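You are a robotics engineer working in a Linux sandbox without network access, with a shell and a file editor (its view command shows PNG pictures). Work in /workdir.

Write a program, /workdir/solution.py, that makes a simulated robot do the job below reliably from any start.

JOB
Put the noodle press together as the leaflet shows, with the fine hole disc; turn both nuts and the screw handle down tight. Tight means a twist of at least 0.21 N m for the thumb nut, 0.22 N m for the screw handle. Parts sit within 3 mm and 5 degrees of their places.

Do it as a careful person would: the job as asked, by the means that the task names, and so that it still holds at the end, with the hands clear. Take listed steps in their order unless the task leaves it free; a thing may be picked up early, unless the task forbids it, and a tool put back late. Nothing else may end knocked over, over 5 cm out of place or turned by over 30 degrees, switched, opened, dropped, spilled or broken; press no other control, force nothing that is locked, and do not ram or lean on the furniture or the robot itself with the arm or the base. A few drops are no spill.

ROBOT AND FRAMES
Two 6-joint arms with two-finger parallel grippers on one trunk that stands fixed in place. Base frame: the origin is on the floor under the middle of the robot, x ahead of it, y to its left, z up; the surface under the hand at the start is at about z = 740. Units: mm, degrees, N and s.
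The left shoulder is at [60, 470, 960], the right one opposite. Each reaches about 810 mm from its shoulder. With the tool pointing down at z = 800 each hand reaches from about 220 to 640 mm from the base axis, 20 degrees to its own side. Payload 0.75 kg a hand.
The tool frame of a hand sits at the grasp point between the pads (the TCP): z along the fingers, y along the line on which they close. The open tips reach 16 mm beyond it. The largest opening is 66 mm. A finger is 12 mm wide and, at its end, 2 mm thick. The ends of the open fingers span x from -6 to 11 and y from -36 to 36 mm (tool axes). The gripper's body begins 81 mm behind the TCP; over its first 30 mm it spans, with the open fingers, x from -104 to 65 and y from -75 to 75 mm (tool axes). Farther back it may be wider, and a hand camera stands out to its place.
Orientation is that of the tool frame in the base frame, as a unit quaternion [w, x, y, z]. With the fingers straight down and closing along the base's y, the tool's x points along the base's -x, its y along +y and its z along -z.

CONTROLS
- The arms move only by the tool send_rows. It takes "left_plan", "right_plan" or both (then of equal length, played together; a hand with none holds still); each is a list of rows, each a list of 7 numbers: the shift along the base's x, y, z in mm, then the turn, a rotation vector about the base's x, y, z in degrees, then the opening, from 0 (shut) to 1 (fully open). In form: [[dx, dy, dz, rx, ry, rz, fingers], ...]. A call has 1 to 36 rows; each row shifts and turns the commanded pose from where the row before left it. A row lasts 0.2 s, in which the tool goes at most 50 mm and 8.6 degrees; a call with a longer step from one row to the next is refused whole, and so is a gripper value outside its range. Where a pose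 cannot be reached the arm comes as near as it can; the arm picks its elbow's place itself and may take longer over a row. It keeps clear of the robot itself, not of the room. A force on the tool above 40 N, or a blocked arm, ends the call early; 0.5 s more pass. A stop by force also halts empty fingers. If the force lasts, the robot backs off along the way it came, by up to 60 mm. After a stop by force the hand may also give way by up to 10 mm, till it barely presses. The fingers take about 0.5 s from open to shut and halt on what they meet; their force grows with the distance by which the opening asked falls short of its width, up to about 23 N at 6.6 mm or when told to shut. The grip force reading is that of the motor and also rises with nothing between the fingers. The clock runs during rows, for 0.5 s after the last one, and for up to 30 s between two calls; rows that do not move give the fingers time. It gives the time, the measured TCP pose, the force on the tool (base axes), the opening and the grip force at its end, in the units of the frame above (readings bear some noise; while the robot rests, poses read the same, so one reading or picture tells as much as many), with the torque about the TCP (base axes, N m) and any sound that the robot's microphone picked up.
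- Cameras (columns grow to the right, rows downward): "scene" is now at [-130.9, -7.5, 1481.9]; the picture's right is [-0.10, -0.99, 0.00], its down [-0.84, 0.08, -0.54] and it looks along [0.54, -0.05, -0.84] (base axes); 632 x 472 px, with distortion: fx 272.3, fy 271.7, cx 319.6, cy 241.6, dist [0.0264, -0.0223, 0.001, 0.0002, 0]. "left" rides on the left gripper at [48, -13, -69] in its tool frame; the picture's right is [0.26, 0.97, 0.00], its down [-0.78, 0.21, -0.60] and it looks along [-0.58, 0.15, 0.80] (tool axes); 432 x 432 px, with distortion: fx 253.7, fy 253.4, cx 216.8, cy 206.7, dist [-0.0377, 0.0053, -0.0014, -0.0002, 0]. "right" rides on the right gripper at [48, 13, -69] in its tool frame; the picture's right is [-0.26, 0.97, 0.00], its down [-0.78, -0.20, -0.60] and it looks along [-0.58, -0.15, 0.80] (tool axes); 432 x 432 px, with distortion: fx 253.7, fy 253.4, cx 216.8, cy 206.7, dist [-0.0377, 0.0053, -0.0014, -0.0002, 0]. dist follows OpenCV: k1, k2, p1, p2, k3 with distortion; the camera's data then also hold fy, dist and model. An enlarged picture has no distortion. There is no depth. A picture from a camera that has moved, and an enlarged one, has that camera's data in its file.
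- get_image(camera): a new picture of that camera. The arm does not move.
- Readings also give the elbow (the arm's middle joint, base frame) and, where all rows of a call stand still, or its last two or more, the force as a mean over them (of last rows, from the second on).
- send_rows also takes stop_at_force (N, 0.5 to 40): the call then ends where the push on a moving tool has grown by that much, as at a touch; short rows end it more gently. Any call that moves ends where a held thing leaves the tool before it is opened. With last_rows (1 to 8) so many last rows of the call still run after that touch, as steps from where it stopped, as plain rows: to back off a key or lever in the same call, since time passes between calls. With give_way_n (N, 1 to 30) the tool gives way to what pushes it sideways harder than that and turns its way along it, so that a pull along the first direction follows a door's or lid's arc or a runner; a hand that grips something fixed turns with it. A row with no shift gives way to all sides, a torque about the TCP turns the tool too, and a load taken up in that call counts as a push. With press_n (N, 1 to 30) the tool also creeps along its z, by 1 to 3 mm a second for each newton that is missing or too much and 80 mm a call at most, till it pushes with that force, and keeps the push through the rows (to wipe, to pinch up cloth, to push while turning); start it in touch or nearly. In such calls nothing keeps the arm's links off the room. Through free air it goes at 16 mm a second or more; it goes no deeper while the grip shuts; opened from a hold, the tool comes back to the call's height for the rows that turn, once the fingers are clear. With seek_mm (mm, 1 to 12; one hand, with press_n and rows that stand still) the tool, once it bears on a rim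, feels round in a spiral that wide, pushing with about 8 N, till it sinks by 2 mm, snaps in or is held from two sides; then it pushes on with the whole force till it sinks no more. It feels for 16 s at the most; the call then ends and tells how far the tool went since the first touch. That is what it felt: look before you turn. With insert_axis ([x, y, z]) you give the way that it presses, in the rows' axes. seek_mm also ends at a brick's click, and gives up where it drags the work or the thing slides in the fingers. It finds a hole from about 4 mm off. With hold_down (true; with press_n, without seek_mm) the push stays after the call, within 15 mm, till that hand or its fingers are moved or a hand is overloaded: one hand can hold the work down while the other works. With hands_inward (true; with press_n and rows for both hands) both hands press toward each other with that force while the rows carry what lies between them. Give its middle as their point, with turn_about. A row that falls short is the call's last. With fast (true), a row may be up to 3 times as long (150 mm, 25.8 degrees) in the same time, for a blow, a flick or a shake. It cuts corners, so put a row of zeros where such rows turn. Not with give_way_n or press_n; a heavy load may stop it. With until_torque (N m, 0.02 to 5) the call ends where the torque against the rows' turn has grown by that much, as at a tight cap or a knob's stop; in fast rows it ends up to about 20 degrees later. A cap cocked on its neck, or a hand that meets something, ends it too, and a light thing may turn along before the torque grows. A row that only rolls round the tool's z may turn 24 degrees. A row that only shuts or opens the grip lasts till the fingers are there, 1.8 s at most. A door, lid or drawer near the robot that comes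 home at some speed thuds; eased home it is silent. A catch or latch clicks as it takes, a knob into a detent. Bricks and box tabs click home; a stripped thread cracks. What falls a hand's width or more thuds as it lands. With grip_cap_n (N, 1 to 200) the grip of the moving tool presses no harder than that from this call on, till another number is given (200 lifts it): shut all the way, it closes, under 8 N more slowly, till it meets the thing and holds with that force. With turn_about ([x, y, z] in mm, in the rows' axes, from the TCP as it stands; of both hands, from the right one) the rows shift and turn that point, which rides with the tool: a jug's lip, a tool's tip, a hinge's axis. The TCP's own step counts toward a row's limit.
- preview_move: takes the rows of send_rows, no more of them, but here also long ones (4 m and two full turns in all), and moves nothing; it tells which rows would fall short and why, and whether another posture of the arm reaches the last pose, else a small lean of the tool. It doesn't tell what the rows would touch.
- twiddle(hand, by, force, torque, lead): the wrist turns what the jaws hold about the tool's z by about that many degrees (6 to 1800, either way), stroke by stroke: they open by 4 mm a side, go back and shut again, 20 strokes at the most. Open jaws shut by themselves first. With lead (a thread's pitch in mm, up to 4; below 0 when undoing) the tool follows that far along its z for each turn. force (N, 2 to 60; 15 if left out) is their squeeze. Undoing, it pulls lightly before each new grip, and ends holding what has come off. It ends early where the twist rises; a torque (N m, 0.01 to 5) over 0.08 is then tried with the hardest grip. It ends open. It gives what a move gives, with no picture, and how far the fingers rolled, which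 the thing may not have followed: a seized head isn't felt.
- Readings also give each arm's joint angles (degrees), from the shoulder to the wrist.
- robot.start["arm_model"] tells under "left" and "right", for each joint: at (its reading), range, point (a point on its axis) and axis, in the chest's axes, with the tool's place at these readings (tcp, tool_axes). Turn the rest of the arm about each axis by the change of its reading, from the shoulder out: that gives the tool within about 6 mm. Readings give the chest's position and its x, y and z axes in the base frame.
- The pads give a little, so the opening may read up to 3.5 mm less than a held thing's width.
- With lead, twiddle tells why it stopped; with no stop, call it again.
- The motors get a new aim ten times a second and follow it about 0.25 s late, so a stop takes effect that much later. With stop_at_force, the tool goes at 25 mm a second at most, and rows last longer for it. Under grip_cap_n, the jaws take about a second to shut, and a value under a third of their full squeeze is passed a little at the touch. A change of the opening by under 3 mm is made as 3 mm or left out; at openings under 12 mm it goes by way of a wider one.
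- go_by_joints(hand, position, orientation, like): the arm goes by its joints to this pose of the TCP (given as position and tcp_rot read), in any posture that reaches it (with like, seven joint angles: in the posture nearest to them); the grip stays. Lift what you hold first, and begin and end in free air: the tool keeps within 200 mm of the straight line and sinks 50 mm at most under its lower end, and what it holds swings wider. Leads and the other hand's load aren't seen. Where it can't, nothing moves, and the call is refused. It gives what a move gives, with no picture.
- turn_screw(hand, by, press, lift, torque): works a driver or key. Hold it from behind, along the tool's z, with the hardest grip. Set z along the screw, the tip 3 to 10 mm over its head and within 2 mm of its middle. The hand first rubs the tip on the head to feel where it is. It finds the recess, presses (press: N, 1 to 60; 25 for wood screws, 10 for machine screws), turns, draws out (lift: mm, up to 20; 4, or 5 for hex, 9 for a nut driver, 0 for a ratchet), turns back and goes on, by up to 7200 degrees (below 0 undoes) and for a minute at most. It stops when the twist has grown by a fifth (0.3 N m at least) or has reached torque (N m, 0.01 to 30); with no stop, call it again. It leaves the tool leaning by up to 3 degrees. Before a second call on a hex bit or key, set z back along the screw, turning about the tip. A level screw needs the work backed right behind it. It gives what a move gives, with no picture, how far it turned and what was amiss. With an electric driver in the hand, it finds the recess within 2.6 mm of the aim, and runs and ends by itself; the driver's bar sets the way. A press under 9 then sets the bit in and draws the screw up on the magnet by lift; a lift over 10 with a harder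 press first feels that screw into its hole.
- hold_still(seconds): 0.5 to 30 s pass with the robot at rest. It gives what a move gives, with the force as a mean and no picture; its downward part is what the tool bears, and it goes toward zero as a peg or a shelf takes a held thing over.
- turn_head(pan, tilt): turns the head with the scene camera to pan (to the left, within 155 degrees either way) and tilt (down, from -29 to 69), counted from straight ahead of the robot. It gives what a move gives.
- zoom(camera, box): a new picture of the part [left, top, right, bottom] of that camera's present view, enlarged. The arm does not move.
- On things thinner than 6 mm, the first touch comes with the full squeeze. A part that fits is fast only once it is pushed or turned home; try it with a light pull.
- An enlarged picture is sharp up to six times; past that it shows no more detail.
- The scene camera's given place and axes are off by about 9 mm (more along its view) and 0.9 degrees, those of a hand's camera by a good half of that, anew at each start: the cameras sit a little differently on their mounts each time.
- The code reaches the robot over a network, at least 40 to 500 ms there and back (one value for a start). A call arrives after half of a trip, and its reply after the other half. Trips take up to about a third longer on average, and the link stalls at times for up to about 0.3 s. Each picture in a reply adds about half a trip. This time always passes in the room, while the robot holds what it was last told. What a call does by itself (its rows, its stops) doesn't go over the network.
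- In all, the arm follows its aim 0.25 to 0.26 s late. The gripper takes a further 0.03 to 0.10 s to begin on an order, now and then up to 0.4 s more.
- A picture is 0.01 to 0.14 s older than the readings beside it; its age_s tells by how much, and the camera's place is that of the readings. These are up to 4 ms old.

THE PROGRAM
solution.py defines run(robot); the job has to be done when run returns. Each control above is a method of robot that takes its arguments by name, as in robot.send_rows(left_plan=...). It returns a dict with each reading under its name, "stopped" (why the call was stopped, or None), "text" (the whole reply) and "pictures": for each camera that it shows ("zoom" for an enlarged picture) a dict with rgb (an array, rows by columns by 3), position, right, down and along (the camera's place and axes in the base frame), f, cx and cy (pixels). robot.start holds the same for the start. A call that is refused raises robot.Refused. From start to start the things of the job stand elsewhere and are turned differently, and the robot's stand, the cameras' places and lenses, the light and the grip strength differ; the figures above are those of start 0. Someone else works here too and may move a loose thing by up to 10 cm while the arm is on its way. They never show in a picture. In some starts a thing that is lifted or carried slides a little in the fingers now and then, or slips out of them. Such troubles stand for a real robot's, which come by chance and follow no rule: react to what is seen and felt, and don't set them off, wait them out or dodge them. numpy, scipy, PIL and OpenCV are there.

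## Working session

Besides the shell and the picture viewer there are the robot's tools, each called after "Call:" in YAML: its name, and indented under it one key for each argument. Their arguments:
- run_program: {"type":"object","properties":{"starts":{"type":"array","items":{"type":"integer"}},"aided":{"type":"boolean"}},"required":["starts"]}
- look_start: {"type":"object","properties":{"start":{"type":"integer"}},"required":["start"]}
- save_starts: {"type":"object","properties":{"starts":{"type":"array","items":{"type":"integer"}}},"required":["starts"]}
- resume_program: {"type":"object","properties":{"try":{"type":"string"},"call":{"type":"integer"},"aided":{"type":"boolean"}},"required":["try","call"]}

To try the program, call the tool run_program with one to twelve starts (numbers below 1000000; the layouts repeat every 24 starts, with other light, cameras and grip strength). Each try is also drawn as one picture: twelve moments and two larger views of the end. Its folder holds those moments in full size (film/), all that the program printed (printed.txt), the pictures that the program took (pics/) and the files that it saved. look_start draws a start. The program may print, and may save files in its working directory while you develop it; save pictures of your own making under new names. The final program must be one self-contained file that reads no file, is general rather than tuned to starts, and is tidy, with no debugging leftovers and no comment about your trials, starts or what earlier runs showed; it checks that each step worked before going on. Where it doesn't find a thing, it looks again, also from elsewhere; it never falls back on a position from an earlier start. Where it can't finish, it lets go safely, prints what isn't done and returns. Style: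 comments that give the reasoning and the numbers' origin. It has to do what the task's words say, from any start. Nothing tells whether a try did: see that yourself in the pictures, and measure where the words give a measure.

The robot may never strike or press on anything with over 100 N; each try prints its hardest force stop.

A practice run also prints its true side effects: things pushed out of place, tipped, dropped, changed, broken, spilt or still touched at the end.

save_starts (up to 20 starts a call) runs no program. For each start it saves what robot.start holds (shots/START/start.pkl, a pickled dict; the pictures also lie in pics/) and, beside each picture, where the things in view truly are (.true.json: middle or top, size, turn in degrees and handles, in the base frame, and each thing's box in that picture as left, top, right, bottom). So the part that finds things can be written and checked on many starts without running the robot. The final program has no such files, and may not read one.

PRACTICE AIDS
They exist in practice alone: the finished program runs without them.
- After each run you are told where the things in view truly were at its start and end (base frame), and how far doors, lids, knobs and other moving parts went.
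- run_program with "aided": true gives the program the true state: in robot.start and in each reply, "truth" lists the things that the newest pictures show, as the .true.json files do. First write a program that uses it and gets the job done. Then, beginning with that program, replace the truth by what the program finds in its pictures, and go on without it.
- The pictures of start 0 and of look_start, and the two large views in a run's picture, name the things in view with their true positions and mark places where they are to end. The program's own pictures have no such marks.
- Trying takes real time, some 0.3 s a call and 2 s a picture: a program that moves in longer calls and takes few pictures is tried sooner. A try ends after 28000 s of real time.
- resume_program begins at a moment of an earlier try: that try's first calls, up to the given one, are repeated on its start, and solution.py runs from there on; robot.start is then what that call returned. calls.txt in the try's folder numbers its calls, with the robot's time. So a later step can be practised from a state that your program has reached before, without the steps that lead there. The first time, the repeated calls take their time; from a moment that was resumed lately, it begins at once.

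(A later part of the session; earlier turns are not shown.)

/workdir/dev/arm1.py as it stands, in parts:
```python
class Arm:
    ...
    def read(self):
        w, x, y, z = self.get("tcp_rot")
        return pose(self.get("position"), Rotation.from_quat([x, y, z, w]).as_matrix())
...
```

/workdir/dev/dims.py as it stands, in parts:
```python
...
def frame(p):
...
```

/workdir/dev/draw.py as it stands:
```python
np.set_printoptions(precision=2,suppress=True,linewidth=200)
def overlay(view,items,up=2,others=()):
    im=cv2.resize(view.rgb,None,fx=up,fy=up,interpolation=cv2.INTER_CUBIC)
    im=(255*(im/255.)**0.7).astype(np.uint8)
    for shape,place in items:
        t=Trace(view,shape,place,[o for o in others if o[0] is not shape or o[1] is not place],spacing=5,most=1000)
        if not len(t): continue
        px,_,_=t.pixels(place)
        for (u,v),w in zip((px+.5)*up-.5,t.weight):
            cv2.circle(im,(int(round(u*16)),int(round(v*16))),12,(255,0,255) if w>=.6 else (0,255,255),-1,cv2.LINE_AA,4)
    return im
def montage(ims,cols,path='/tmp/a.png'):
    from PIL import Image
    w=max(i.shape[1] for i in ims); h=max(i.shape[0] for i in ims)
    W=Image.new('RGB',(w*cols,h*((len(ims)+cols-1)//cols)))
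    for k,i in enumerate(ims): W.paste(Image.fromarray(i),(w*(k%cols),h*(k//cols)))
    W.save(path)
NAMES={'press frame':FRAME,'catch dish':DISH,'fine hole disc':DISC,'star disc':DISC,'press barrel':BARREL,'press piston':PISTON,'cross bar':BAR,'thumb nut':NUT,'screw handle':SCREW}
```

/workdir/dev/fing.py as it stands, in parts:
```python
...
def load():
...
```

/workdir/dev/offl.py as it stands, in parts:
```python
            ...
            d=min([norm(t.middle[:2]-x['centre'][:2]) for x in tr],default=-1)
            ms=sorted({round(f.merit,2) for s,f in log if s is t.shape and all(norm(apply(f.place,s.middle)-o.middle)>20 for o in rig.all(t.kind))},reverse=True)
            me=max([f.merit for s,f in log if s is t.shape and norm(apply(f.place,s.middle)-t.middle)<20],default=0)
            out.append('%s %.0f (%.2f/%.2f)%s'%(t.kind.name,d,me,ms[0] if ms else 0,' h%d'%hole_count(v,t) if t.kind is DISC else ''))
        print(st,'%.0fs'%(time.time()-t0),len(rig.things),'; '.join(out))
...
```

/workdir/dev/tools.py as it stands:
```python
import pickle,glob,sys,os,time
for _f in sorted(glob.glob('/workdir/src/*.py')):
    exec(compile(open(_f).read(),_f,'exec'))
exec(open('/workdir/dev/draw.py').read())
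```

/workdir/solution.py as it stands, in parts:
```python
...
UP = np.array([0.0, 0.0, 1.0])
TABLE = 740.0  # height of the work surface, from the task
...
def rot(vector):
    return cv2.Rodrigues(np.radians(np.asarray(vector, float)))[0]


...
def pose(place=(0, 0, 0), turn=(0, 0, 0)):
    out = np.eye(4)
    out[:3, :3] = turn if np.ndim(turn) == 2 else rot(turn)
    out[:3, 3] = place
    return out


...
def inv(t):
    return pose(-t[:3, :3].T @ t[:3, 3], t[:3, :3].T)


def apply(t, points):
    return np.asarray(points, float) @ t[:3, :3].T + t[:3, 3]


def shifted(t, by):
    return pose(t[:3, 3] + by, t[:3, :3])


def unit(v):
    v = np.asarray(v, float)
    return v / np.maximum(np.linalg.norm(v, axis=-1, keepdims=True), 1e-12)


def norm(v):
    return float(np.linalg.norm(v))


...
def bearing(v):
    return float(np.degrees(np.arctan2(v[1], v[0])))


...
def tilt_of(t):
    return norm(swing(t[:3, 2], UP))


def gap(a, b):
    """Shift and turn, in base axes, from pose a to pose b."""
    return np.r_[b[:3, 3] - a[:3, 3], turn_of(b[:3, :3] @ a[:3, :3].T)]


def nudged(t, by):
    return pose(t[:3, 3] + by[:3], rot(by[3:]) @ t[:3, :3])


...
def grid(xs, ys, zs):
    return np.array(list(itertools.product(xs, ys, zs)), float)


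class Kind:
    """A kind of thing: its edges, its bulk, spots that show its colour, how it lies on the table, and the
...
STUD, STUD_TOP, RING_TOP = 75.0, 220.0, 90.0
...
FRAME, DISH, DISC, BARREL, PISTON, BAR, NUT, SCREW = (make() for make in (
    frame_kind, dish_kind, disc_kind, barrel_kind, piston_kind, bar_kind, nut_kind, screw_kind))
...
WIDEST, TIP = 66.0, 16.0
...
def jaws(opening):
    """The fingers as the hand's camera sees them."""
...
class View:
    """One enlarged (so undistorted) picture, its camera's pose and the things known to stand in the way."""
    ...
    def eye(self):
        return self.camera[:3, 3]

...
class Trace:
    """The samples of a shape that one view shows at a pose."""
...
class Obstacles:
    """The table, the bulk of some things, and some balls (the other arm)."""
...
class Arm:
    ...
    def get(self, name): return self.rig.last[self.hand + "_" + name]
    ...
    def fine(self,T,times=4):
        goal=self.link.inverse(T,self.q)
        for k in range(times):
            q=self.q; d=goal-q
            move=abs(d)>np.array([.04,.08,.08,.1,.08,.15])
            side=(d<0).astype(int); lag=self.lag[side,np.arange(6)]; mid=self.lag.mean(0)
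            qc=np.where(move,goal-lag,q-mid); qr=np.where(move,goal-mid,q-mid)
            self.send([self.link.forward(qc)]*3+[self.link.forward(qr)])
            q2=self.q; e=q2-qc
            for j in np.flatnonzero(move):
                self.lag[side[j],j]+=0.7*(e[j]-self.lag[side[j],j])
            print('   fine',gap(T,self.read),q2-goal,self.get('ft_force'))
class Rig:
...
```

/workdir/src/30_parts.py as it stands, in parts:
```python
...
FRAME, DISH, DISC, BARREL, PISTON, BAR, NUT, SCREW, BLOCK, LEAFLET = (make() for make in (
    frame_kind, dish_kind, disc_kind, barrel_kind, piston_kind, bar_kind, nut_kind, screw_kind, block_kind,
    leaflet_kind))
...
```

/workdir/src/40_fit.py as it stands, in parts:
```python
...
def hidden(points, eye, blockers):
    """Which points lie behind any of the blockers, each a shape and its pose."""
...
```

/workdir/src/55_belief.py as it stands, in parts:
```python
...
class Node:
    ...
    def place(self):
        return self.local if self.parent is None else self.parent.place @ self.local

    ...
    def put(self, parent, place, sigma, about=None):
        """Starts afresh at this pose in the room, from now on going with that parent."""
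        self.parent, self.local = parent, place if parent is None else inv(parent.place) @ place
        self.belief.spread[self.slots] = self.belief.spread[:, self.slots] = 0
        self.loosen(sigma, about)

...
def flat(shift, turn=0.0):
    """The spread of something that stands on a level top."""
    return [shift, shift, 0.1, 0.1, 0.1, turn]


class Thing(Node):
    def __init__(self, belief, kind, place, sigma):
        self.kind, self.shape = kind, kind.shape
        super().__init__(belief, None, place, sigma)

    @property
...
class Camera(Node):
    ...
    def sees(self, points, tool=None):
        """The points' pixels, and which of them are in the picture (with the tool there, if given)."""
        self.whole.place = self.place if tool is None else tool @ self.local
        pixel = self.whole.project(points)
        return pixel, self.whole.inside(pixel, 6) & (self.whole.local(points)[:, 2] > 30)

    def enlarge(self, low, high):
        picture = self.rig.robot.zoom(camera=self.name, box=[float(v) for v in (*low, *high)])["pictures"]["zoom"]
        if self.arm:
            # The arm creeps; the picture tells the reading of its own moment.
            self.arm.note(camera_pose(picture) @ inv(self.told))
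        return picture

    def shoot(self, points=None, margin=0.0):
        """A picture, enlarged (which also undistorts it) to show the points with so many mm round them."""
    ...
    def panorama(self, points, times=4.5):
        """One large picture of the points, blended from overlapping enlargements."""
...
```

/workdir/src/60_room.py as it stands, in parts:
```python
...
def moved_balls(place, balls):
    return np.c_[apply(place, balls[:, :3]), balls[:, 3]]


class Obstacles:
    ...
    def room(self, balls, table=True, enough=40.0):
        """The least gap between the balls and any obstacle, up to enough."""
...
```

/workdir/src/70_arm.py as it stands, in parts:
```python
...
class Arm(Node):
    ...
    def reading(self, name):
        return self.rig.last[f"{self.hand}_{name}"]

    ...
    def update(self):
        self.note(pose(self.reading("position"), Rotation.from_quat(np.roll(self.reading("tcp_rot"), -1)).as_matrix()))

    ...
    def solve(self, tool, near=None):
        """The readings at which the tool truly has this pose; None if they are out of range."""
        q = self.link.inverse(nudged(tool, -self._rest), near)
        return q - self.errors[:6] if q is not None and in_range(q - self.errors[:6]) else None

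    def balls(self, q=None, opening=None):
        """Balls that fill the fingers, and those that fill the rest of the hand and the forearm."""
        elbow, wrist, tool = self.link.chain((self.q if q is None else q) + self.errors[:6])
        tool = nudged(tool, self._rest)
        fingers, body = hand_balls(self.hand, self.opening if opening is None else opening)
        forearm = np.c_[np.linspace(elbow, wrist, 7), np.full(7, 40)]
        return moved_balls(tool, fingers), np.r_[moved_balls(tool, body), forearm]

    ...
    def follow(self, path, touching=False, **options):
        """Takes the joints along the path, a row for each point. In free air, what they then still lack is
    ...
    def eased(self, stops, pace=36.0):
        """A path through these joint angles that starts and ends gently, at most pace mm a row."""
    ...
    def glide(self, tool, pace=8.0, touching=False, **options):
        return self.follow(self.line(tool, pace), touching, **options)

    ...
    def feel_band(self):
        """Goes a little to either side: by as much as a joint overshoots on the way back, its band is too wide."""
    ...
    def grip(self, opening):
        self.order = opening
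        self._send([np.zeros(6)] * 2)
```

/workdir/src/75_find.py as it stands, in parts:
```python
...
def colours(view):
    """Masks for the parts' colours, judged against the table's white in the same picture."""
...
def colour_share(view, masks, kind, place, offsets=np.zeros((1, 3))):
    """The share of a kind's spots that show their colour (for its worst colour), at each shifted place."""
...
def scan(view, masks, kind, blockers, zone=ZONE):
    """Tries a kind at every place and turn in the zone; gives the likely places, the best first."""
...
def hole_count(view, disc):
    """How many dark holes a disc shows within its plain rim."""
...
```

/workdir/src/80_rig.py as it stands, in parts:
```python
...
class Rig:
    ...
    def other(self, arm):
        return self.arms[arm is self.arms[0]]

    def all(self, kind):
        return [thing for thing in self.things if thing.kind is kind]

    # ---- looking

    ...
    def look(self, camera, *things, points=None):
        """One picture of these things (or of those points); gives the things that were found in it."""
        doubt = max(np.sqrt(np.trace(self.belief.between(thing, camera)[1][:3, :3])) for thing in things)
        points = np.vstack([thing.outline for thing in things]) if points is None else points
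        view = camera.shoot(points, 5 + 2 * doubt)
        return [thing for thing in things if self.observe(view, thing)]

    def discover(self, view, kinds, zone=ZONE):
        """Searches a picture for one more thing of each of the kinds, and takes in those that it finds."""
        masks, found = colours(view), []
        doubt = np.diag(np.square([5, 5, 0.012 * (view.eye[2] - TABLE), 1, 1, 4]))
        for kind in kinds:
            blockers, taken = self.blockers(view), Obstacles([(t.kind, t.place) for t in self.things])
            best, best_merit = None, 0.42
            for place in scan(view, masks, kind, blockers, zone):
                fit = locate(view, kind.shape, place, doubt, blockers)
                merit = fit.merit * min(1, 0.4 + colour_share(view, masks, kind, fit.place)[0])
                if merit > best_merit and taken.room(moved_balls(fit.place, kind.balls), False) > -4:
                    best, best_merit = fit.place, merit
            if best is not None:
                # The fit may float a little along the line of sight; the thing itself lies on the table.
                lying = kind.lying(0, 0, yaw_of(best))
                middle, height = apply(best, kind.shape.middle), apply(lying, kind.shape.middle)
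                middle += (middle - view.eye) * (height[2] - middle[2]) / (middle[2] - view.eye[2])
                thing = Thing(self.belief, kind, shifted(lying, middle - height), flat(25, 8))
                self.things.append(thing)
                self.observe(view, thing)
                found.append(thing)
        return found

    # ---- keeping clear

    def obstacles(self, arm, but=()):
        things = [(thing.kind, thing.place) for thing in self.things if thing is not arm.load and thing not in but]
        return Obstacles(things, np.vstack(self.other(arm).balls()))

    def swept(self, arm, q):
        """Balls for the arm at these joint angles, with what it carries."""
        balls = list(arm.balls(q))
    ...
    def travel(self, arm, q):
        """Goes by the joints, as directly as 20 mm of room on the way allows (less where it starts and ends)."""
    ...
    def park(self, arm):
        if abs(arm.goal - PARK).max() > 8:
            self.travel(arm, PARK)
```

View /tmp/a.png

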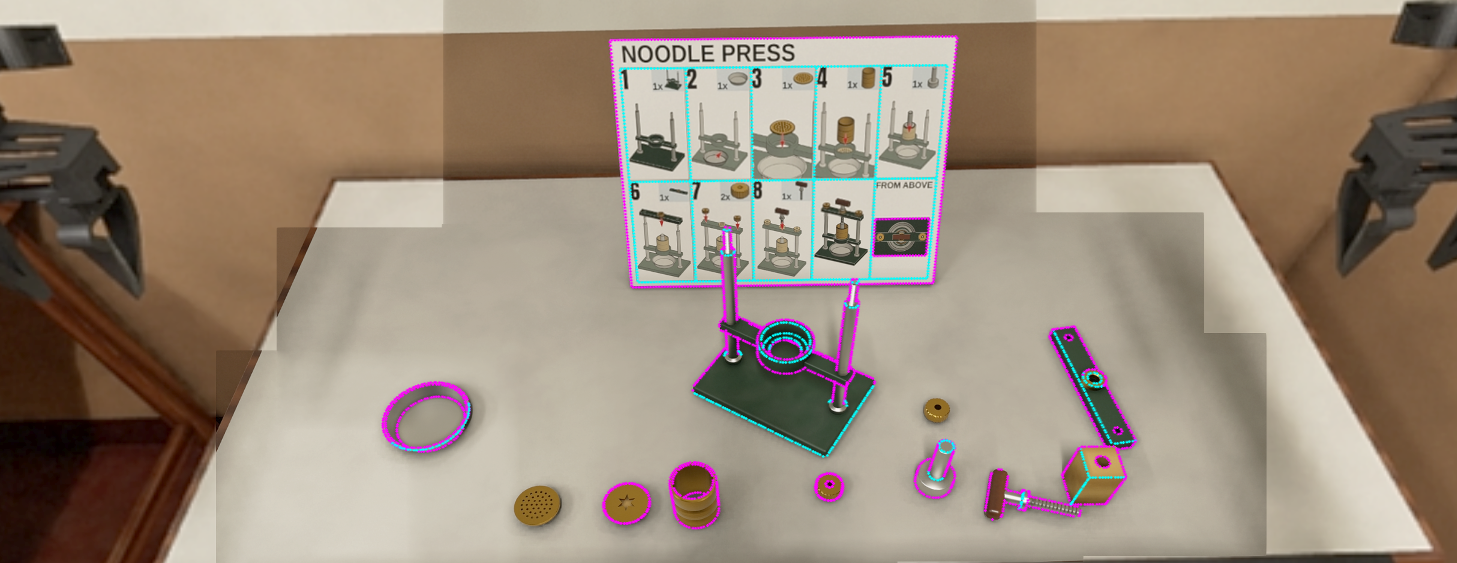

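```bash
cd /workdir && python3 - <<'EOF'
s=open('/workdir/src/80_rig.py').read()
s=s.replace('''                if merit > best_merit and taken.room(moved_balls(fit.place, kind.balls), False) > -4:
''','''                bulk = moved_balls(fit.place, np.r_[kind.balls, [[*kind.shape.middle, 6]]])
                if merit > best_merit and taken.room(bulk, table=False) > -4:
''')
open('/workdir/src/80_rig.py','w').write(s)
s=open('/workdir/dev/offl.py').read()
s=s.replace('''ms=sorted({round(f.merit,2) for s,f in log''','''ms=sorted({(round(f.merit,2),*np.round(f.place[:2,3]).astype(int).tolist()) for s,f in log''').replace("(%.2f/%.2f)%s","(%.2f/%s)%s").replace("ms[0] if ms else 0","(ms[0] if ms[0][0]>.42 else ms[0][0]) if ms else 0")
open('/workdir/dev/offl.py','w').write(s)
EOF
export OMP_NUM_THREADS=1 OPENBLAS_NUM_THREADS=1; (python3 dev/offl.py 24 25 26 27 28 29 > /tmp/o1 2>&1 &  python3 dev/offl.py 30 31 32 33 34 35 > /tmp/o2 2>&1; wait); cat /tmp/o1 /tmp/o2
```

```text
24 20s 12 leaflet -1 (0.68/(np.float64(0.53), 669, -63)); frame 9 (0.72/0.27); bar 12 (0.92/0.11); dish 10 (0.76/(np.float64(0.62), 402, 364)); screw 11 (0.63/0.29); barrel 8 (0.83/0.28); block -1 (0.91/0.36); piston 9 (0.67/(np.float64(0.55), 664, -11)); disc 9 (0.84/(np.float64(0.79), 298, 232)) h6; disc 9 (0.84/(np.float64(0.79), 298, 232)) h6; nut 10 (0.77/(np.float64(0.44), 296, 243)); nut 10 (0.64/(np.float64(0.44), 296, 243))
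25 18s 12 leaflet -1 (0.66/(np.float64(0.46), 629, -94)); frame 11 (0.81/0.41); bar 7 (0.83/0); dish 13 (0.71/(np.float64(0.69), 614, 375)); screw 10 (0.70/0.35); barrel 11 (0.84/(np.float64(0.78), 551, 158)); block -1 (0.92/0.41); piston 10 (0.78/0.35); disc 10 (0.83/(np.float64(0.66), 554, 159)) h6; disc 11 (0.82/(np.float64(0.66), 554, 159)) h37; nut 10 (0.70/(np.float64(0.47), 362, 173)); nut 9 (0.70/(np.float64(0.47), 362, 173))
26 18s 12 leaflet -1 (0.73/(np.float64(0.43), 687, -72)); frame 12 (0.73/0.29); bar 18 (0.93/0.26); dish 15 (0.75/(np.float64(0.63), 566, 362)); screw 14 (0.68/0.36); barrel 16 (0.81/(np.float64(0.76), 632, 191)); block -1 (0.88/(np.float64(0.47), 653, 196)); piston 14 (0.75/(np.float64(0.53), 701, -257)); disc 12 (0.84/(np.float64(0.69), 637, 192)) h37; disc 12 (0.84/(np.float64(0.69), 637, 192)) h5; nut 16 (0.71/(np.float64(0.46), 392, 338)); nut 17 (0.70/(np.float64(0.46), 392, 338))
27 18s 12 leaflet -1 (0.71/(np.float64(0.43), 577, 107)); frame 3 (0.75/0.36); bar 2 (0.94/0); dish 5 (0.73/(np.float64(0.66), 455, 398)); screw 2 (0.69/0.32); barrel 3 (0.87/(np.float64(0.48), 474, 277)); block -1 (0.92/0.42); piston 4 (0.70/(np.float64(0.7), 646, -221)); disc 3 (0.82/(np.float64(0.63), 449, 265)) h37; disc 2 (0.81/(np.float64(0.63), 449, 265)) h6; nut 1 (0.77/(np.float64(0.49), 351, 293)); nut 1 (0.76/(np.float64(0.49), 351, 293))
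28 16s 12 leaflet -1 (0.74/(np.float64(0.55), 662, -86)); frame 6 (0.72/0.28); bar 6 (0.91/0.21); dish 11 (0.79/(np.float64(0.78), 429, 212)); screw 5 (0.76/0.24); barrel 5 (0.80/0.41); block -1 (0.90/0.39); piston 7 (0.62/(np.float64(0.51), 637, -277)); disc 9 (0.87/(np.float64(0.69), 346, -219)) h6; disc 11 (0.83/(np.float64(0.69), 346, -219)) h37; nut 4 (0.69/(np.float64(0.6), 482, -196)); nut 4 (0.69/(np.float64(0.6), 482, -196))
29 18s 12 leaflet -1 (0.77/(np.float64(0.45), 738, 252)); frame 7 (0.76/0.27); bar 5 (0.94/0.24); dish 11 (0.65/(np.float64(0.48), 474, 438)); screw 5 (0.66/0.3); barrel 9 (0.87/(np.float64(0.45), 360, 295)); block -1 (0.92/(np.float64(0.43), 351, 290)); piston 7 (0.64/0.36); disc 12 (0.86/0.27) h37; disc 10 (0.84/0.27) h5; nut 6 (0.80/(np.float64(0.53), 349, 377)); nut 8 (0.77/(np.float64(0.53), 349, 377))
30 18s 12 leaflet -1 (0.65/0.2); frame 20 (0.81/0); bar 20 (0.87/0.32); dish 19 (0.78/(np.float64(0.75), 485, 139)); screw 20 (0.75/0.37); barrel 18 (0.86/(np.float64(0.47), 364, 172)); block -1 (0.88/(np.float64(0.43), 357, 170)); piston 19 (0.71/0.29); disc 18 (0.88/0.36) h5; disc 18 (0.83/0.36) h37; nut 19 (0.64/(np.float64(0.43), 372, 90)); nut 19 (0.62/(np.float64(0.43), 372, 90))
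31 19s 12 leaflet -1 (0.67/0.4); frame 3 (0.83/0.23); bar 6 (0.83/0.27); dish 3 (0.77/(np.float64(0.77), 449, 280)); screw 5 (0.73/0.29); barrel 3 (0.84/0.33); block -1 (0.91/0.35); piston 5 (0.81/(np.float64(0.72), 282, -445)); disc 2 (0.85/(np.float64(0.63), 397, 38)) h37; disc 3 (0.80/(np.float64(0.63), 397, 38)) h6; nut 4 (0.69/(np.float64(0.43), 307, 230)); nut 5 (0.56/(np.float64(0.43), 307, 230))
32 17s 12 leaflet -1 (0.73/0.4); frame 4 (0.69/0.29); bar 8 (0.89/0.17); dish 5 (0.78/(np.float64(0.65), 456, 407)); screw 5 (0.73/0.3); barrel 2 (0.88/0.27); block -1 (0.90/0.38); piston 5 (0.64/(np.float64(0.48), 635, -193)); disc 3 (0.84/(np.float64(0.65), 445, 250)) h37; disc 3 (0.82/(np.float64(0.65), 445, 250)) h6; nut 5 (0.76/(np.float64(0.52), 312, 278)); nut 7 (0.71/(np.float64(0.52), 312, 278))
33 16s 12 leaflet -1 (0.70/(np.float64(0.52), 713, -7)); frame 4 (0.72/0.24); bar 3 (0.92/0.2); dish 6 (0.71/(np.float64(0.69), 465, 287)); screw 6 (0.63/0.28); barrel 6 (0.73/0.42); block -1 (0.90/(np.float64(0.43), 605, 238)); piston 5 (0.51/0.35); disc 7 (0.82/(np.float64(0.66), 591, 233)) h37; disc 6 (0.81/(np.float64(0.66), 591, 233)) h6; nut 4 (0.66/(np.float64(0.47), 352, 278)); nut 2 (0.61/(np.float64(0.47), 352, 278))
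34 18s 12 leaflet -1 (0.65/(np.float64(0.54), 676, 3)); frame 6 (0.73/0.3); bar 8 (0.95/0); dish 3 (0.75/(np.float64(0.74), 560, 329)); screw 7 (0.65/0.35); barrel 3 (0.86/(np.float64(0.84), 480, 203)); block -1 (0.87/(np.float64(0.45), 496, 207)); piston 7 (0.78/(np.float64(0.59), 318, -202)); disc 3 (0.81/0.26) h6; disc 2 (0.79/0.26) h37; nut 7 (0.70/(np.float64(0.47), 347, 295)); nut 6 (0.65/(np.float64(0.47), 347, 295))
35 17s 12 leaflet -1 (0.73/(np.float64(0.51), 648, 174)); frame 9 (0.82/(np.float64(0.44), 441, 227)); bar 10 (0.93/0); dish 11 (0.71/(np.float64(0.56), 519, 397)); screw 9 (0.72/0.25); barrel 10 (0.82/0.29); block -1 (0.92/0.38); piston 10 (0.83/(np.float64(0.52), 662, 136)); disc 10 (0.85/(np.float64(0.67), 364, 59)) h37; disc 10 (0.85/(np.float64(0.67), 364, 59)) h5; nut 10 (0.73/(np.float64(0.68), 463, 80)); nut 11 (0.73/(np.float64(0.68), 463, 80))
```

```bash
cd /workdir && python3 - <<'EOF'
s=open('/workdir/src/80_rig.py').read()
i=s.index('    def discover('); j=s.index('    # ---- keeping clear')
s=s[:i]+'''    def discover(self, view, things, zone=ZONE):
        """Searches a picture for things whose places are not known, and takes in those that it finds."""
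        masks = colours(view)
        doubt = np.diag(np.square([5, 5, 0.012 * (view.eye[2] - TABLE), 1, 1, 4]))
        for thing in [thing for thing in things if thing not in self.things]:
            kind, blockers = thing.kind, self.blockers(view)
            taken = Obstacles([(other.kind, other.place) for other in self.things])
            best, best_merit = None, 0.45  # true fits score 0.5 to 0.95
            for place in scan(view, masks, kind, blockers, zone):
                fit = locate(view, kind.shape, place, doubt, blockers)
                shown = fit.count / max(len(Trace(view, kind.shape, fit.place, spacing=4.0, whole=True)), 1)
                merit = fit.merit * min(1, 0.35 + shown, 0.4 + colour_share(view, masks, kind, fit.place)[0])
                # The fit may float a little along the line of sight; the thing itself lies on the table.
                lying = nudged(place, gap(place, fit.place) * (0, 0, 0, 0, 0, 1))
                middle, height = apply(fit.place, kind.shape.middle), apply(lying, kind.shape.middle)
                middle += (middle - view.eye) * (height[2] - middle[2]) / (middle[2] - view.eye[2])
                lying = shifted(lying, middle - height)
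                bulk = moved_balls(lying, np.r_[kind.balls, [[*kind.shape.middle, 6]]])
                if merit > best_merit and taken.room(bulk, table=False) > -4:
                    best, best_merit = lying, merit
            if best is not None:
                thing.put(None, best, flat(25, 8))
                self.things.append(thing)
                self.observe(view, thing)

'''+s[j:]
s=s.replace('''    def all(self, kind):
        return [thing for thing in self.things if thing.kind is kind]

''','')
s+='''
    # ---- choosing poses

    def strain(self, arm, tools, obstacles, opening=WIDEST, least=3.0):
        """How awkward it is for the hand to go through these poses; infinite if it cannot."""
        joints = [arm.solve(tool) for tool in tools]
        if any(q is None for q in joints) or np.ptp(joints, axis=0).max() > 60:
            return np.inf
        # The bulky part of the hand is known less well than the fingers, and swings wider.
        room = min(min(obstacles.room(fingers, table=False), obstacles.room(body) - 5)
                   for fingers, body in (arm.balls(q, opening) for q in joints))
        spare = np.minimum(joints - LOW, HIGH - joints).min()
        if room < least or spare < 2.5:
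            return np.inf
        return 4 / (room + 1 - least) ** 0.7 + 6 / spare + abs(joints[0][3]) / 80 + abs(joints[0][5]) / 500

    def vantage(self, arm, point, distance, rolls=range(-150, 151, 30)):
        """Joint angles at which the hand's camera has a free sight of the point, past the open fingers."""
        obstacles, best = self.obstacles(arm), (np.inf, None)
        blockers = [(thing.shape, thing.place) for thing in self.things if norm((thing.middle - point)[:2]) > 25]
        ahead = apply(arm.camera.local, unit((0, -0.22, 1)) * distance)
        for roll, tilt in itertools.product(rolls, (0, 15, 30)):
            turn = rot((0, 0, bearing(point - arm.link.shoulder))) @ rot((0, 180 - tilt, 0)) @ rot((0, 0, roll))
            tool = pose(point - turn @ ahead, turn)
            cost = self.strain(arm, [tool], obstacles, least=25) + tilt / 30
            if cost < best[0] and not hidden(point[None], (tool @ arm.camera.local)[:3, 3], blockers)[0]:
                best = cost, arm.solve(tool)
        return best[1]
'''
open('/workdir/src/80_rig.py','w').write(s)
s=open('/workdir/src/55_belief.py').read()
s=s.replace('''    def __init__(self, belief, kind, place, sigma):
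        self.kind, self.shape = kind, kind.shape
        super().__init__(belief, None, place, sigma)
''','''    def __init__(self, belief, kind, name=None):
        self.kind, self.shape, self.name = kind, kind.shape, name or kind.name
        super().__init__(belief, None, pose(), np.zeros(6))
''')
open('/workdir/src/55_belief.py','w').write(s)
EOF
cat > src/90_job.py <<'EOF'
# ---------------------------------------------------------------- the job

def aimed(point, yaw=0.0, tilt=0.0, lean=0.0, x=2.0):
    """The tool pose with the fingertips at a point: turned about the upright, tilted about the line on
    which the fingers close, and leaning across it. The middle of the tips is 2 mm to the tool's +x."""
    turn = rot((0, 0, yaw)) @ rot((lean, 0, 0)) @ rot((0, 180 - tilt, 0))
    return pose(point - turn @ (x, 0, TIP), turn)


class Job:
    def __init__(self, robot):
        self.rig = Rig(robot)
        new = functools.partial(Thing, self.rig.belief)
        self.leaflet, self.frame, self.block = new(LEAFLET), new(FRAME), new(BLOCK)
        self.dish, self.barrel, self.piston, self.bar, self.screw = map(new, (DISH, BARREL, PISTON, BAR, SCREW))
        self.discs, self.nuts = [new(DISC), new(DISC)], [new(NUT), new(NUT)]
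        # Large things are searched for first: a small one may fit a part of a large one.
        self.loose = [self.frame, self.bar, self.dish, self.screw, self.barrel, self.block, self.piston,
                      *self.discs, *self.nuts]

    def wake(self):
        rig = self.rig
        for arm in rig.arms:
            arm.follow(arm.eased([arm.goal, PARK]))
        view = rig.head.panorama(np.r_[grid(*ZONE.T, (TABLE, TABLE + 100)), [[850, 0, TABLE + 290]]])
        rig.discover(view, [self.leaflet], np.array([[560, -350], [900, 350]]))
        rig.discover(view, self.loose)
        self.discs.sort(key=lambda disc: -hole_count(view, disc))
        for arm in rig.arms:
            self.calibrate(arm)

    def calibrate(self, arm):
        rig = self.rig
        rig.travel(arm, np.array([-35 * np.sign(arm.link.shoulder[1]), -10, 100, 0, 90, 0]))
        arm.feel_band()
        for opening in (10, 33, WIDEST):
            arm.grip(opening)
            view = View(arm.camera.enlarge((40, 90), (382, 432)), arm.camera)
            rig.observe(view, arm)
        for rolls in ((-30, 0, 30), (-120, -90, 90, 120)):
            q = rig.vantage(arm, apply(self.frame.place, (0, 0, 80)), 330, rolls)
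            if q is not None:
                rig.travel(arm, q)
                view = arm.camera.shoot()
                for thing in sorted(rig.things, key=lambda thing: thing is not self.frame):
                    if arm.camera.sees(thing.outline)[1].mean() > 0.7:
                        rig.observe(view, thing)
        rig.park(arm)
EOF
cat > dev/harness.py <<'EOF'
# ======== DEV HARNESS ========
import pickle,time,os,traceback
exec(open('/workdir/dev/draw.py').read())
class Spy:
    def __init__(s,robot): s._r=robot; s.start=robot.start; s.n=0; s.truth={}; s.t=0; s._note(robot.start)
    def _note(s,r):
        s.t=r.get('time',s.t)
        if r.get('truth'): s.now=r['truth']
    def __getattr__(s,name):
        f=getattr(s._r,name)
        def g(**kw):
            s.n+=1; r=f(**kw); s._note(r)
            if r.get('stopped'): print('  !! stop at call',s.n,name,r['stopped'])
            if 'sound' in r.get('text','').lower() or 'heard' in r.get('text','').lower(): print('  !! sound at',s.n,[l for l in r['text'].split('\n') if 'sound' in l.lower() or 'heard' in l.lower()])
            if name not in('send_rows','zoom','hold_still'): print('  >>',name,kw,[l for l in r['text'].split('\n') if not l.startswith(('left_','right_','chest','head','time'))])
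            return r
        return g
SPY=None; LOGV=[]
_locate=locate
def locate(*a):
    f=_locate(*a); LOGV.append(f); del LOGV[:-3]; return f
_observe=Rig.observe
def observe(self,view,node,*a,**k):
    before=node.place; cam=view.camera; rel0=inv(cam.place)@node.place
    ok=_observe(self,view,node,*a,**k); f=LOGV[-1]
    name=getattr(node,'name','fingers'); d=gap(before,f.place)
    tr=''
    if hasattr(SPY,'now') and node not in self.arms:
        T=[t for t in SPY.now if NAMES.get(t['name']) is node.kind]
        if T:
            t=min(T,key=lambda t:norm(node.middle-t['centre'])); tr=' err %s tilt %.1f/%s'%(np.round(node.middle-t['centre'],1),tilt_of(node.place),t.get('tilt'))
    print('    [%d] %s sees %-7s %s sc %.2f n %d sur %.1f d %s%s'%(SPY.n,cam.name,name,'ok' if ok else 'NO',f.score,f.count,f.surprise,np.round(d,1),tr))
    os.makedirs('ov',exist_ok=True)
    shape=jaws(node.opening) if node in self.arms else node.shape
    if cam.arm or view.width<700:
        items=[(t.shape,t.place) for t in self.things]+[(jaws(a.opening),a.place) for a in self.arms]
        pickle.dump(dict(jpg=cv2.imencode('.png',view.rgb)[1] if not os.path.exists('ov/%04d.pkl'%SPY.n) or 1 else None,f=view.f,cx=view.cx,cy=view.cy,place=view.place,
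            things=[(t.kind.name,t.place) for t in self.things],jaws=[(a.opening,a.place) for a in self.arms],name=name,fit=f.place,ok=ok),open('ov/%04d.pkl'%SPY.n,'wb'))
    elif not os.path.exists('ov/%04d.jpg'%SPY.n): cv2.imwrite('ov/%04d.jpg'%SPY.n,view.rgb[...,::-1])
    return ok
Rig.observe=observe
_settle=Arm.settle
def settle(self,tool,*a,**k):
    n=SPY.n; _settle(self,tool,*a,**k); print('    settle %s in %d: %s'%(self.hand,SPY.n-n,gap(self.place,tool)))
Arm.settle=settle
def _globals():
    return {k:v for k,v in globals().items() if isinstance(v,(Kind,type)) and getattr(v,'__module__',None)==Kind.__module__}
def checkpoint(job,label=''):
    G=_globals(); ids={id(v):k for k,v in G.items()}; ids.update({id(v.shape):k+'.shape' for k,v in G.items() if isinstance(v,Kind)})
    class P(pickle.Pickler):
        def persistent_id(s,o): return 'robot' if o is job.rig.robot else ids.get(id(o))
    job.rig.last={k:v for k,v in job.rig.last.items() if k!='pictures'}
    with open('ck_%d.pkl'%SPY.n,'wb') as f: P(f).dump(job)
    print('== checkpoint',SPY.n,label,'t=%.0f cpu=%.0f'%(SPY.t,time.process_time()))
def restore(path):
    class U(pickle.Unpickler):
        def persistent_load(s,k): return SPY if k=='robot' else eval(k)
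    job=U(open(path,'rb')).load(); SPY.n=int(path.split('_')[-1][:-4]); return job
def spy(robot):
    global SPY
    SPY=Spy(robot); return SPY
EOF
cat > dev/expC.py <<'EOF'
def run(robot):
    job=Job(spy(robot)); rig=job.rig
    job.wake()
    for a in rig.arms: print(a.hand,'band',a.band,'err',a.errors,'cam',gap(a.camera.told,a.camera.local))
    checkpoint(job,'awake')
    F=job.frame; best=(np.inf,)
    for arm in rig.arms:
        ob=rig.obstacles(arm)
        for x in(-STUD,STUD):
            p=apply(F.place,(x,0,100))
            for yaw in range(0,360,10):
                for tilt in(35,45,55,-35,-45):
                    T=aimed(p,yaw,tilt)@pose((0,0,7)); back=-T[:3,2]*(1,1,0); back=unit(back)
                    c=rig.strain(arm,[T,shifted(T,25*back),shifted(T,50*back+20*UP)],ob,40)+norm(p-arm.link.shoulder)/100
                    if c<best[0]: best=c,arm,x,yaw,tilt,T,back
    c,arm,x,yaw,tilt,T,back=best; print(best[0],arm.hand,best[2:5]); hold=inv(F.place)@T
    arm.grip(40); rig.travel(arm,arm.solve(shifted(T,50*back+20*UP))); rig.look(arm.camera,F)
    arm.settle(shifted(F.place@hold,28*back),-10*back); rig.look(arm.camera,F)
    arm.glide(F.place@hold,5); print('at',gap(arm.place,F.place@hold)); rig.look(arm.camera,F)
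    arm.grip(0); print('open',arm.opening,arm.reading('finger_force'),arm.reading('ft_force'))
    checkpoint(job,'pinched')
    way=unit((arm.link.shoulder-arm.place[:3,3])*(0.3,1,0)); p0=arm.place; rel=inv(arm.place)@F.place
    for k in range(1,9):
        a0=arm.place; arm.glide(shifted(p0,way*k*12),4,touching=True)
        print(k,'moved',gap(p0,arm.place),'force',arm.reading('ft_force'),arm.reading('torque'),arm.opening)
        F.put(None,shifted(F.place,(arm.place[:3,3]-a0[:3,3])*(1,1,0)),[4,4,2,1.5,1.5,5]); rig.look(arm.camera,F)
    arm.grip(40); arm.glide(shifted(arm.place,50*back+20*UP)); rig.park(arm)
EOF
cat > tools/build.sh <<'EOF'
#!/bin/bash
# usage: tools/build.sh [dev files...]
cd /workdir; { for f in src/*.py; do cat $f; echo; echo; done; for f in "$@"; do cat $f; echo; done; } | cat -s > /tmp/sol.py
python3 - <<'PY'
import re
s=''
import glob,sys
PY
{ for f in src/*.py; do sed -e :a -e '/^\n*$/{$d;N;ba' -e '}' $f; echo; echo; done; for f in "$@"; do cat $f; echo; done; } | sed -e :a -e '/^\n*$/{$d;N;ba' -e '}' > solution.py
python3 -c "exec(compile(open('solution.py').read(),'s','exec'))" && wc -l solution.py
EOF
cat > tools/build.sh <<'EOF'
#!/usr/bin/env python3
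import glob,sys,os
os.chdir('/workdir')
s='\n\n\n'.join(open(f).read().strip('\n') for f in sorted(glob.glob('src/*.py'))+sys.argv[1:])+'\n'
exec(compile(s,'s','exec'),{'__name__':'s'}); open('solution.py','w').write(s); print(s.count('\n'),'lines')
EOF
chmod +x tools/build.sh; tools/build.sh dev/harness.py dev/expC.py
```

```text
1444 lines
```

Call:
run_program:
  starts: [0]
  aided: true

```text
start 0: the program crashed; ended at 106 s after 68 calls; force stops 0; side effects: none; picture: runs/014_start0/film.png
truly, at the start (base frame, mm): press frame middle [466.0, -44.0, 850.0], turned -123.0 degrees; catch dish middle [427.0, 390.0, 748.0], turned -143.0 degrees; fine hole disc middle [300.0, 240.0, 753.0], turned -90.0 degrees; press barrel middle [298.0, 62.0, 770.0], turned 52.0 degrees; press piston middle [324.0, -210.0, 777.0], turned 111.0 degrees; cross bar middle [456.0, -425.0, 751.0], turned -172.0 degrees; thumb nut middle [421.0, -228.0, 748.0], turned 3.0 degrees; thumb nut middle [317.0, -88.0, 748.0], turned -164.0 degrees; screw handle middle [289.0, -315.0, 752.0], turned 161.0 degrees; star disc middle [300.0, 140.0, 753.0], turned -90.0 degrees
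truly, at the end (base frame, mm): press frame middle [439.0, -101.0, 850.0], turned -123.0 degrees; catch dish middle [427.0, 390.0, 748.0], turned -143.0 degrees; fine hole disc middle [300.0, 240.0, 753.0], turned -90.0 degrees; press barrel middle [298.0, 62.0, 770.0], turned 52.0 degrees; press piston middle [324.0, -210.0, 777.0], turned 111.0 degrees; cross bar middle [456.0, -425.0, 751.0], turned -172.0 degrees; thumb nut middle [421.0, -228.0, 748.0], turned 3.0 degrees; thumb nut middle [317.0, -88.0, 748.0], turned -164.0 degrees; screw handle middle [289.0, -315.0, 752.0], turned 161.0 degrees; star disc middle [300.0, 140.0, 753.0], turned -90.0 degrees; noodle press leaflet middle [743.0, -51.0, 873.0], turned -91.0 degrees
  0.44  0.06]
    [54] right sees frame   ok sc 0.84 n 298 sur 3.2 d [ 0.   1.6 -0.3  0.2  0.   0. ] err [0.9 1.9 0.5] tilt 0.1/0
open 13.5 22.4 [-7.5, -6.4, 3.5]
== checkpoint 55 pinched t=93 cpu=21
1 moved [-2.1  -2.62  0.1   0.96  0.19 -0.81] force [16.4, 16.7, -5.3] [-0.01, 0.27, 0.09] 13.5
    [57] right sees frame   ok sc 0.85 n 234 sur 0.1 d [ 0.8  0.5 -0.3  0.2 -0.  -0.5] err [0.3 1.3 0.2] tilt 0.1/0
2 moved [ -7.61 -13.38  -0.28   0.96   0.41  -0.56] force [15.0, 17.7, -6.9] [0.13, 0.07, -0.01] 13.5
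    [59] right sees frame   ok sc 0.85 n 238 sur 0.1 d [ 0.7  0.9 -0.   0.  -0.  -0.8] err [0.4 2.1 0.2] tilt 0.1/0
3 moved [-12.05 -23.58  -0.57   0.93   0.53  -0.25] force [13.8, 18.1, -7.1] [0.03, 0.19, 0.11] 13.5
    [61] right sees frame   ok sc 0.86 n 237 sur 0.0 d [ 0.5  0.2 -0.2 -0.  -0.  -0.4] err [ 0.3  1.4 -0. ] tilt 0.1/0
4 moved [-15.92 -33.64  -0.41   0.86   0.48   0.  ] force [12.2, 18.0, -7.5] [0.06, -0.02, 0.02] 13.5
    [63] right sees frame   ok sc 0.86 n 241 sur 0.0 d [-0.4  0.6  0.1  0.   0.   0.4] err [-0.1  1.3  0.1] tilt 0.2/0
5 moved [-19.97 -46.08  -0.91   0.83   0.49   0.1 ] force [12.5, 17.4, -8.3] [0.05, -0.02, -0.03] 13.5
    [65] right sees frame   ok sc 0.85 n 235 sur 0.2 d [-0.5  1.8 -0.2 -0.   0.   0.2] err [ 0.2  1.  -0. ] tilt 0.1/0
6 moved [-23.42 -57.34  -0.86   0.78   0.52   0.11] force [12.3, 18.0, -7.7] [0.09, -0.14, -0.1] 13.5
    [67] right sees frame   ok sc 0.86 n 236 sur 0.2 d [-0.9  1.4 -0.   0.   0.   0.7] err [0.9 1.7 0. ] tilt 0.1/0
  !! stop at call 68 send_rows stopped in row 4 (right hand): the held thing left the tool; the commanded pose is now the measured one
Traceback (most recent call last):
  File "solution.py", line 1441, in run
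    a0=arm.place; arm.glide(shifted(p0,way*k*12),4,touching=True)
                  ~~~~~~~~~^^^^^^^^^^^^^^^^^^^^^^^^^^^^^^^^^^^^^^
  File "solution.py", line 1058, in glide
    return self.follow(self.line(tool, pace), touching, **options)
           ~~~~~~~~~~~^^^^^^^^^^^^^^^^^^^^^^^^^^^^^^^^^^^^^^^^^^^^
  File "solution.py", line 1027, in follow
    stopped = self._send(rows + [np.zeros(6)], **options)
  File "solution.py", line 1004, in _send
    raise Trouble("a thing slipped out of the fingers")
<run_path>.Trouble: a thing slipped out of the fingers
```

View /tmp/a.png

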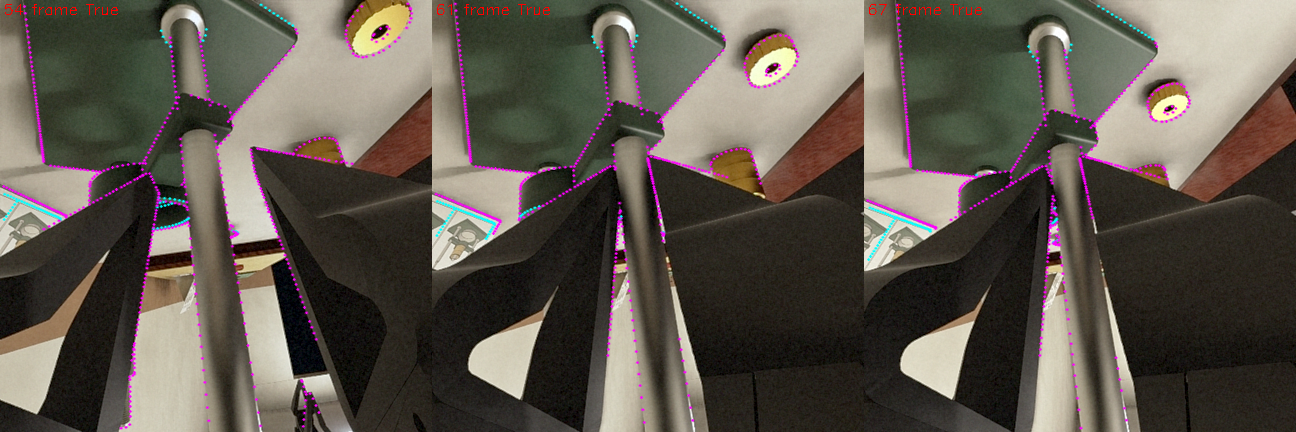

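```bash
cd /workdir && cat > dev/expD.py <<'EOF'
def run(robot):
    job=Job(spy(robot)); rig=job.rig
    for arm in rig.arms: arm.follow(arm.eased([arm.goal, PARK]))
    for arm in rig.arms:
        s=np.sign(arm.link.shoulder[1])
        for out,z in((300,1000),(300,880),(420,1000),(420,880),(520,990),(570,880)):
            T=aimed(arm.link.shoulder*(1,1,0)+(out*.97,out*.24*s,z-16),14*s,0)
            q=arm.solve(T); arm.follow(arm.eased([arm.goal,q])); e0=arm.q-q
            arm.feel_band(); b1=arm.band; arm.feel_band()
            print(arm.hand,out,z,q[1:3],'arrive',e0,'band',b1,arm.band)
        arm.follow(arm.eased([arm.goal, PARK]))
EOF
tools/build.sh dev/harness.py dev/expD.py
```

```text
1428 lines
```

Call:
run_program:
  starts: [0,28]

```text
start 0: the program ran to its end; ended at 176 s after 88 calls; force stops 0; side effects: none; picture: runs/015_start0/film.png
truly, at the start (base frame, mm): press frame middle [466.0, -44.0, 850.0], turned -123.0 degrees; catch dish middle [427.0, 390.0, 748.0], turned -143.0 degrees; fine hole disc middle [300.0, 240.0, 753.0], turned -90.0 degrees; press barrel middle [298.0, 62.0, 770.0], turned 52.0 degrees; press piston middle [324.0, -210.0, 777.0], turned 111.0 degrees; cross bar middle [456.0, -425.0, 751.0], turned -172.0 degrees; thumb nut middle [421.0, -228.0, 748.0], turned 3.0 degrees; thumb nut middle [317.0, -88.0, 748.0], turned -164.0 degrees; screw handle middle [289.0, -315.0, 752.0], turned 161.0 degrees; star disc middle [300.0, 140.0, 753.0], turned -90.0 degrees
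truly, at the end (base frame, mm): press frame middle [466.0, -44.0, 850.0], turned -123.0 degrees; catch dish middle [427.0, 390.0, 748.0], turned -143.0 degrees; fine hole disc middle [300.0, 240.0, 753.0], turned -90.0 degrees; press barrel middle [298.0, 62.0, 770.0], turned 52.0 degrees; press piston middle [324.0, -210.0, 777.0], turned 111.0 degrees; cross bar middle [456.0, -425.0, 751.0], turned -172.0 degrees; thumb nut middle [421.0, -228.0, 748.0], turned 3.0 degrees; thumb nut middle [317.0, -88.0, 748.0], turned -164.0 degrees; screw handle middle [289.0, -315.0, 752.0], turned 161.0 degrees
left 300 1000 [ -9.53 112.21] arrive [ 0.22 -0.09  0.74 -0.09 -0.41  0.46] band [0.13 0.77 0.34 0.24 0.12 0.16] [0.14 0.99 0.54 0.16 0.25 0.18]
left 300 880 [  0.38 126.42] arrive [-0.1  -0.5   0.55  0.03  0.17 -0.49] band [0.07 0.93 0.58 0.31 0.42 0.09] [0.14 0.99 0.56 0.18 0.45 0.14]
left 420 1000 [12.75 84.83] arrive [-0.18  0.79 -0.5   0.27  0.03  0.  ] band [0.09 1.19 0.59 0.23 0.45 0.07] [0.05 1.2  0.58 0.34 0.4  0.04]
left 420 880 [19.78 98.53] arrive [-0.04 -0.46  0.88  0.15 -0.32 -0.12] band [0.08 1.2  0.6  0.34 0.41 0.02] [0.13 1.23 0.63 0.3  0.49 0.04]
left 520 990 [35.38 50.85] arrive [-0.09  0.77 -0.48 -0.1  -0.16  0.12] band [0.07 1.41 0.64 0.23 0.34 0.02] [0.09 1.5  0.84 0.23 0.51 0.04]
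left 570 880 [51.65 42.1 ] arrive [-0.11 -1.12  2.39  0.16 -1.88  0.1 ] band [0.05 1.53 0.7  0.3  0.33 0.02] [0.02 1.57 0.73 0.39 0.3  0.04]
right 300 1000 [ -9.52 112.21] arrive [-0.09  0.55  0.32  0.15 -0.16 -0.34] band [0.12 0.75 0.31 0.2  0.14 0.16] [0.06 0.66 0.31 0.2  0.16 0.08]
right 300 880 [  0.39 126.42] arrive [ 0.05 -0.68  0.51  0.18 -0.05 -0.05] band [0.12 0.7  0.31 0.1  0.21 0.16] [0.09 0.9  0.54 0.2  0.35 0.08]
right 420 1000 [12.76 84.82] arrive [-0.08  0.8  -0.31  0.06 -0.02 -0.19] band [0.06 0.98 0.44 0.2  0.27 0.13] [0.03 0.92 0.31 0.4  0.22 0.06]
right 420 880 [19.79 98.52] arrive [ 0.03 -0.35  0.28 -0.02  0.19 -0.18] band [0.06 1.03 0.43 0.27 0.29 0.03] [0.13 1.09 0.58 0.18 0.46 0.06]
right 520 990 [35.4  50.82] arrive [-0.11  1.52 -1.89  0.16  0.97 -0.09] band [0.08 1.28 0.56 0.32 0.37 0.13] [0.12 1.51 0.9  0.24 0.61 0.2 ]
right 570 880 [51.67 42.05] arrive [-0.08 -0.25  0.95  0.04 -1.04 -0.08] band [0.08 1.59 0.95 0.32 0.66 0.15] [0.1  1.71 1.12 0.35 0.76 0.2 ]

start 28: the program ran to its end; ended at 178 s after 88 calls; force stops 0; side effects: none; picture: runs/015_start28/film.png
truly, at the start (base frame, mm): press frame middle [477.0, -5.0, 850.0], turned -112.0 degrees; catch dish middle [453.0, 224.0, 748.0], turned -71.0 degrees; fine hole disc middle [294.0, 147.0, 753.0], turned -89.0 degrees; press barrel middle [353.0, -212.0, 770.0], turned -157.0 degrees; press piston middle [308.0, -38.0, 777.0], turned 84.0 degrees; cross bar middle [457.0, -530.0, 751.0], turned -163.0 degrees; thumb nut middle [431.0, -238.0, 748.0], turned 84.0 degrees; thumb nut middle [488.0, -189.0, 748.0], turned 164.0 degrees; screw handle middle [373.0, -331.0, 752.0], turned -75.0 degrees; star disc middle [300.0, 40.0, 753.0], turned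 -90.0 degrees
truly, at the end (base frame, mm): press frame middle [477.0, -5.0, 850.0], turned -112.0 degrees; catch dish middle [453.0, 224.0, 748.0], turned -71.0 degrees; fine hole disc middle [294.0, 147.0, 753.0], turned -89.0 degrees; press barrel middle [353.0, -212.0, 770.0], turned -157.0 degrees; press piston middle [308.0, -38.0, 777.0], turned 84.0 degrees; cross bar middle [457.0, -530.0, 751.0], turned -163.0 degrees; thumb nut middle [431.0, -238.0, 748.0], turned 84.0 degrees; thumb nut middle [488.0, -189.0, 748.0], turned 164.0 degrees; screw handle middle [373.0, -331.0, 752.0], turned -75.0 degrees
left 300 1000 [ -9.51 112.2 ] arrive [ 0.17 -0.01  0.7  -0.19 -0.32  0.32] band [0.08 0.87 0.55 0.31 0.25 0.05] [0.16 0.89 0.52 0.22 0.22 0.07]
left 300 880 [  0.4  126.41] arrive [-0.15 -0.4   0.45  0.11 -0.29 -0.11] band [0.08 0.95 0.53 0.43 0.29 0.03] [0.04 0.99 0.56 0.42 0.25 0.02]
left 420 1000 [12.76 84.82] arrive [ 0.13  0.73 -0.32 -0.3  -0.02  0.39] band [0.08 1.26 0.72 0.28 0.43 0.03] [0.09 1.17 0.56 0.3  0.21 0.06]
left 420 880 [19.8  98.52] arrive [ 0.09 -0.34  0.74 -0.24 -0.26 -0.04] band [0.05 1.18 0.61 0.42 0.24 0.03] [0.1  1.04 0.52 0.34 0.22 0.01]
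left 520 990 [35.39 50.84] arrive [ 0.07  1.77 -2.64 -0.09  1.11  0.06] band [0.14 1.31 0.57 0.32 0.22 0.03] [0.14 1.51 0.88 0.24 0.44 0.06]
left 570 880 [51.66 42.09] arrive [-0.19 -0.67  1.9   0.18 -1.71 -0.34] band [0.08 1.6  0.84 0.44 0.37 0.03] [0.13 1.61 0.86 0.29 0.24 0.05]
right 300 1000 [ -9.52 112.2 ] arrive [-0.12  0.39  0.41  0.15 -0.08 -0.26] band [0.05 0.95 0.64 0.37 0.29 0.04] [0.1  0.92 0.61 0.22 0.33 0.08]
right 300 880 [  0.4  126.42] arrive [ 0.43 -0.24  0.54  0.11 -0.06  0.5 ] band [0.11 0.93 0.61 0.2  0.37 0.06] [0.17 0.94 0.63 0.21 0.36 0.03]
right 420 1000 [12.76 84.83] arrive [-0.07  0.7  -0.28 -0.2   0.25  0.1 ] band [0.12 1.19 0.65 0.26 0.27 0.02] [0.06 1.05 0.57 0.31 0.24 0.03]
right 420 880 [19.79 98.53] arrive [ 0.09 -0.44  0.69 -0.16 -0.03  0.06] band [0.09 1.2  0.67 0.27 0.29 0.02] [0.07 1.27 0.75 0.3  0.42 0.03]
right 520 990 [35.39 50.84] arrive [ 0.04  1.64 -1.91 -0.08  0.95  0.29] band [0.13 1.49 0.96 0.15 0.38 0.06] [0.14 1.59 1.   0.3  0.56 0.12]
right 570 880 [51.66 42.09] arrive [-0.03 -0.64  1.79  0.02 -2.3   0.22] band [0.14 1.46 0.57 0.23 0.28 0.09] [0.13 1.61 0.9  0.21 0.34 0.07]
```

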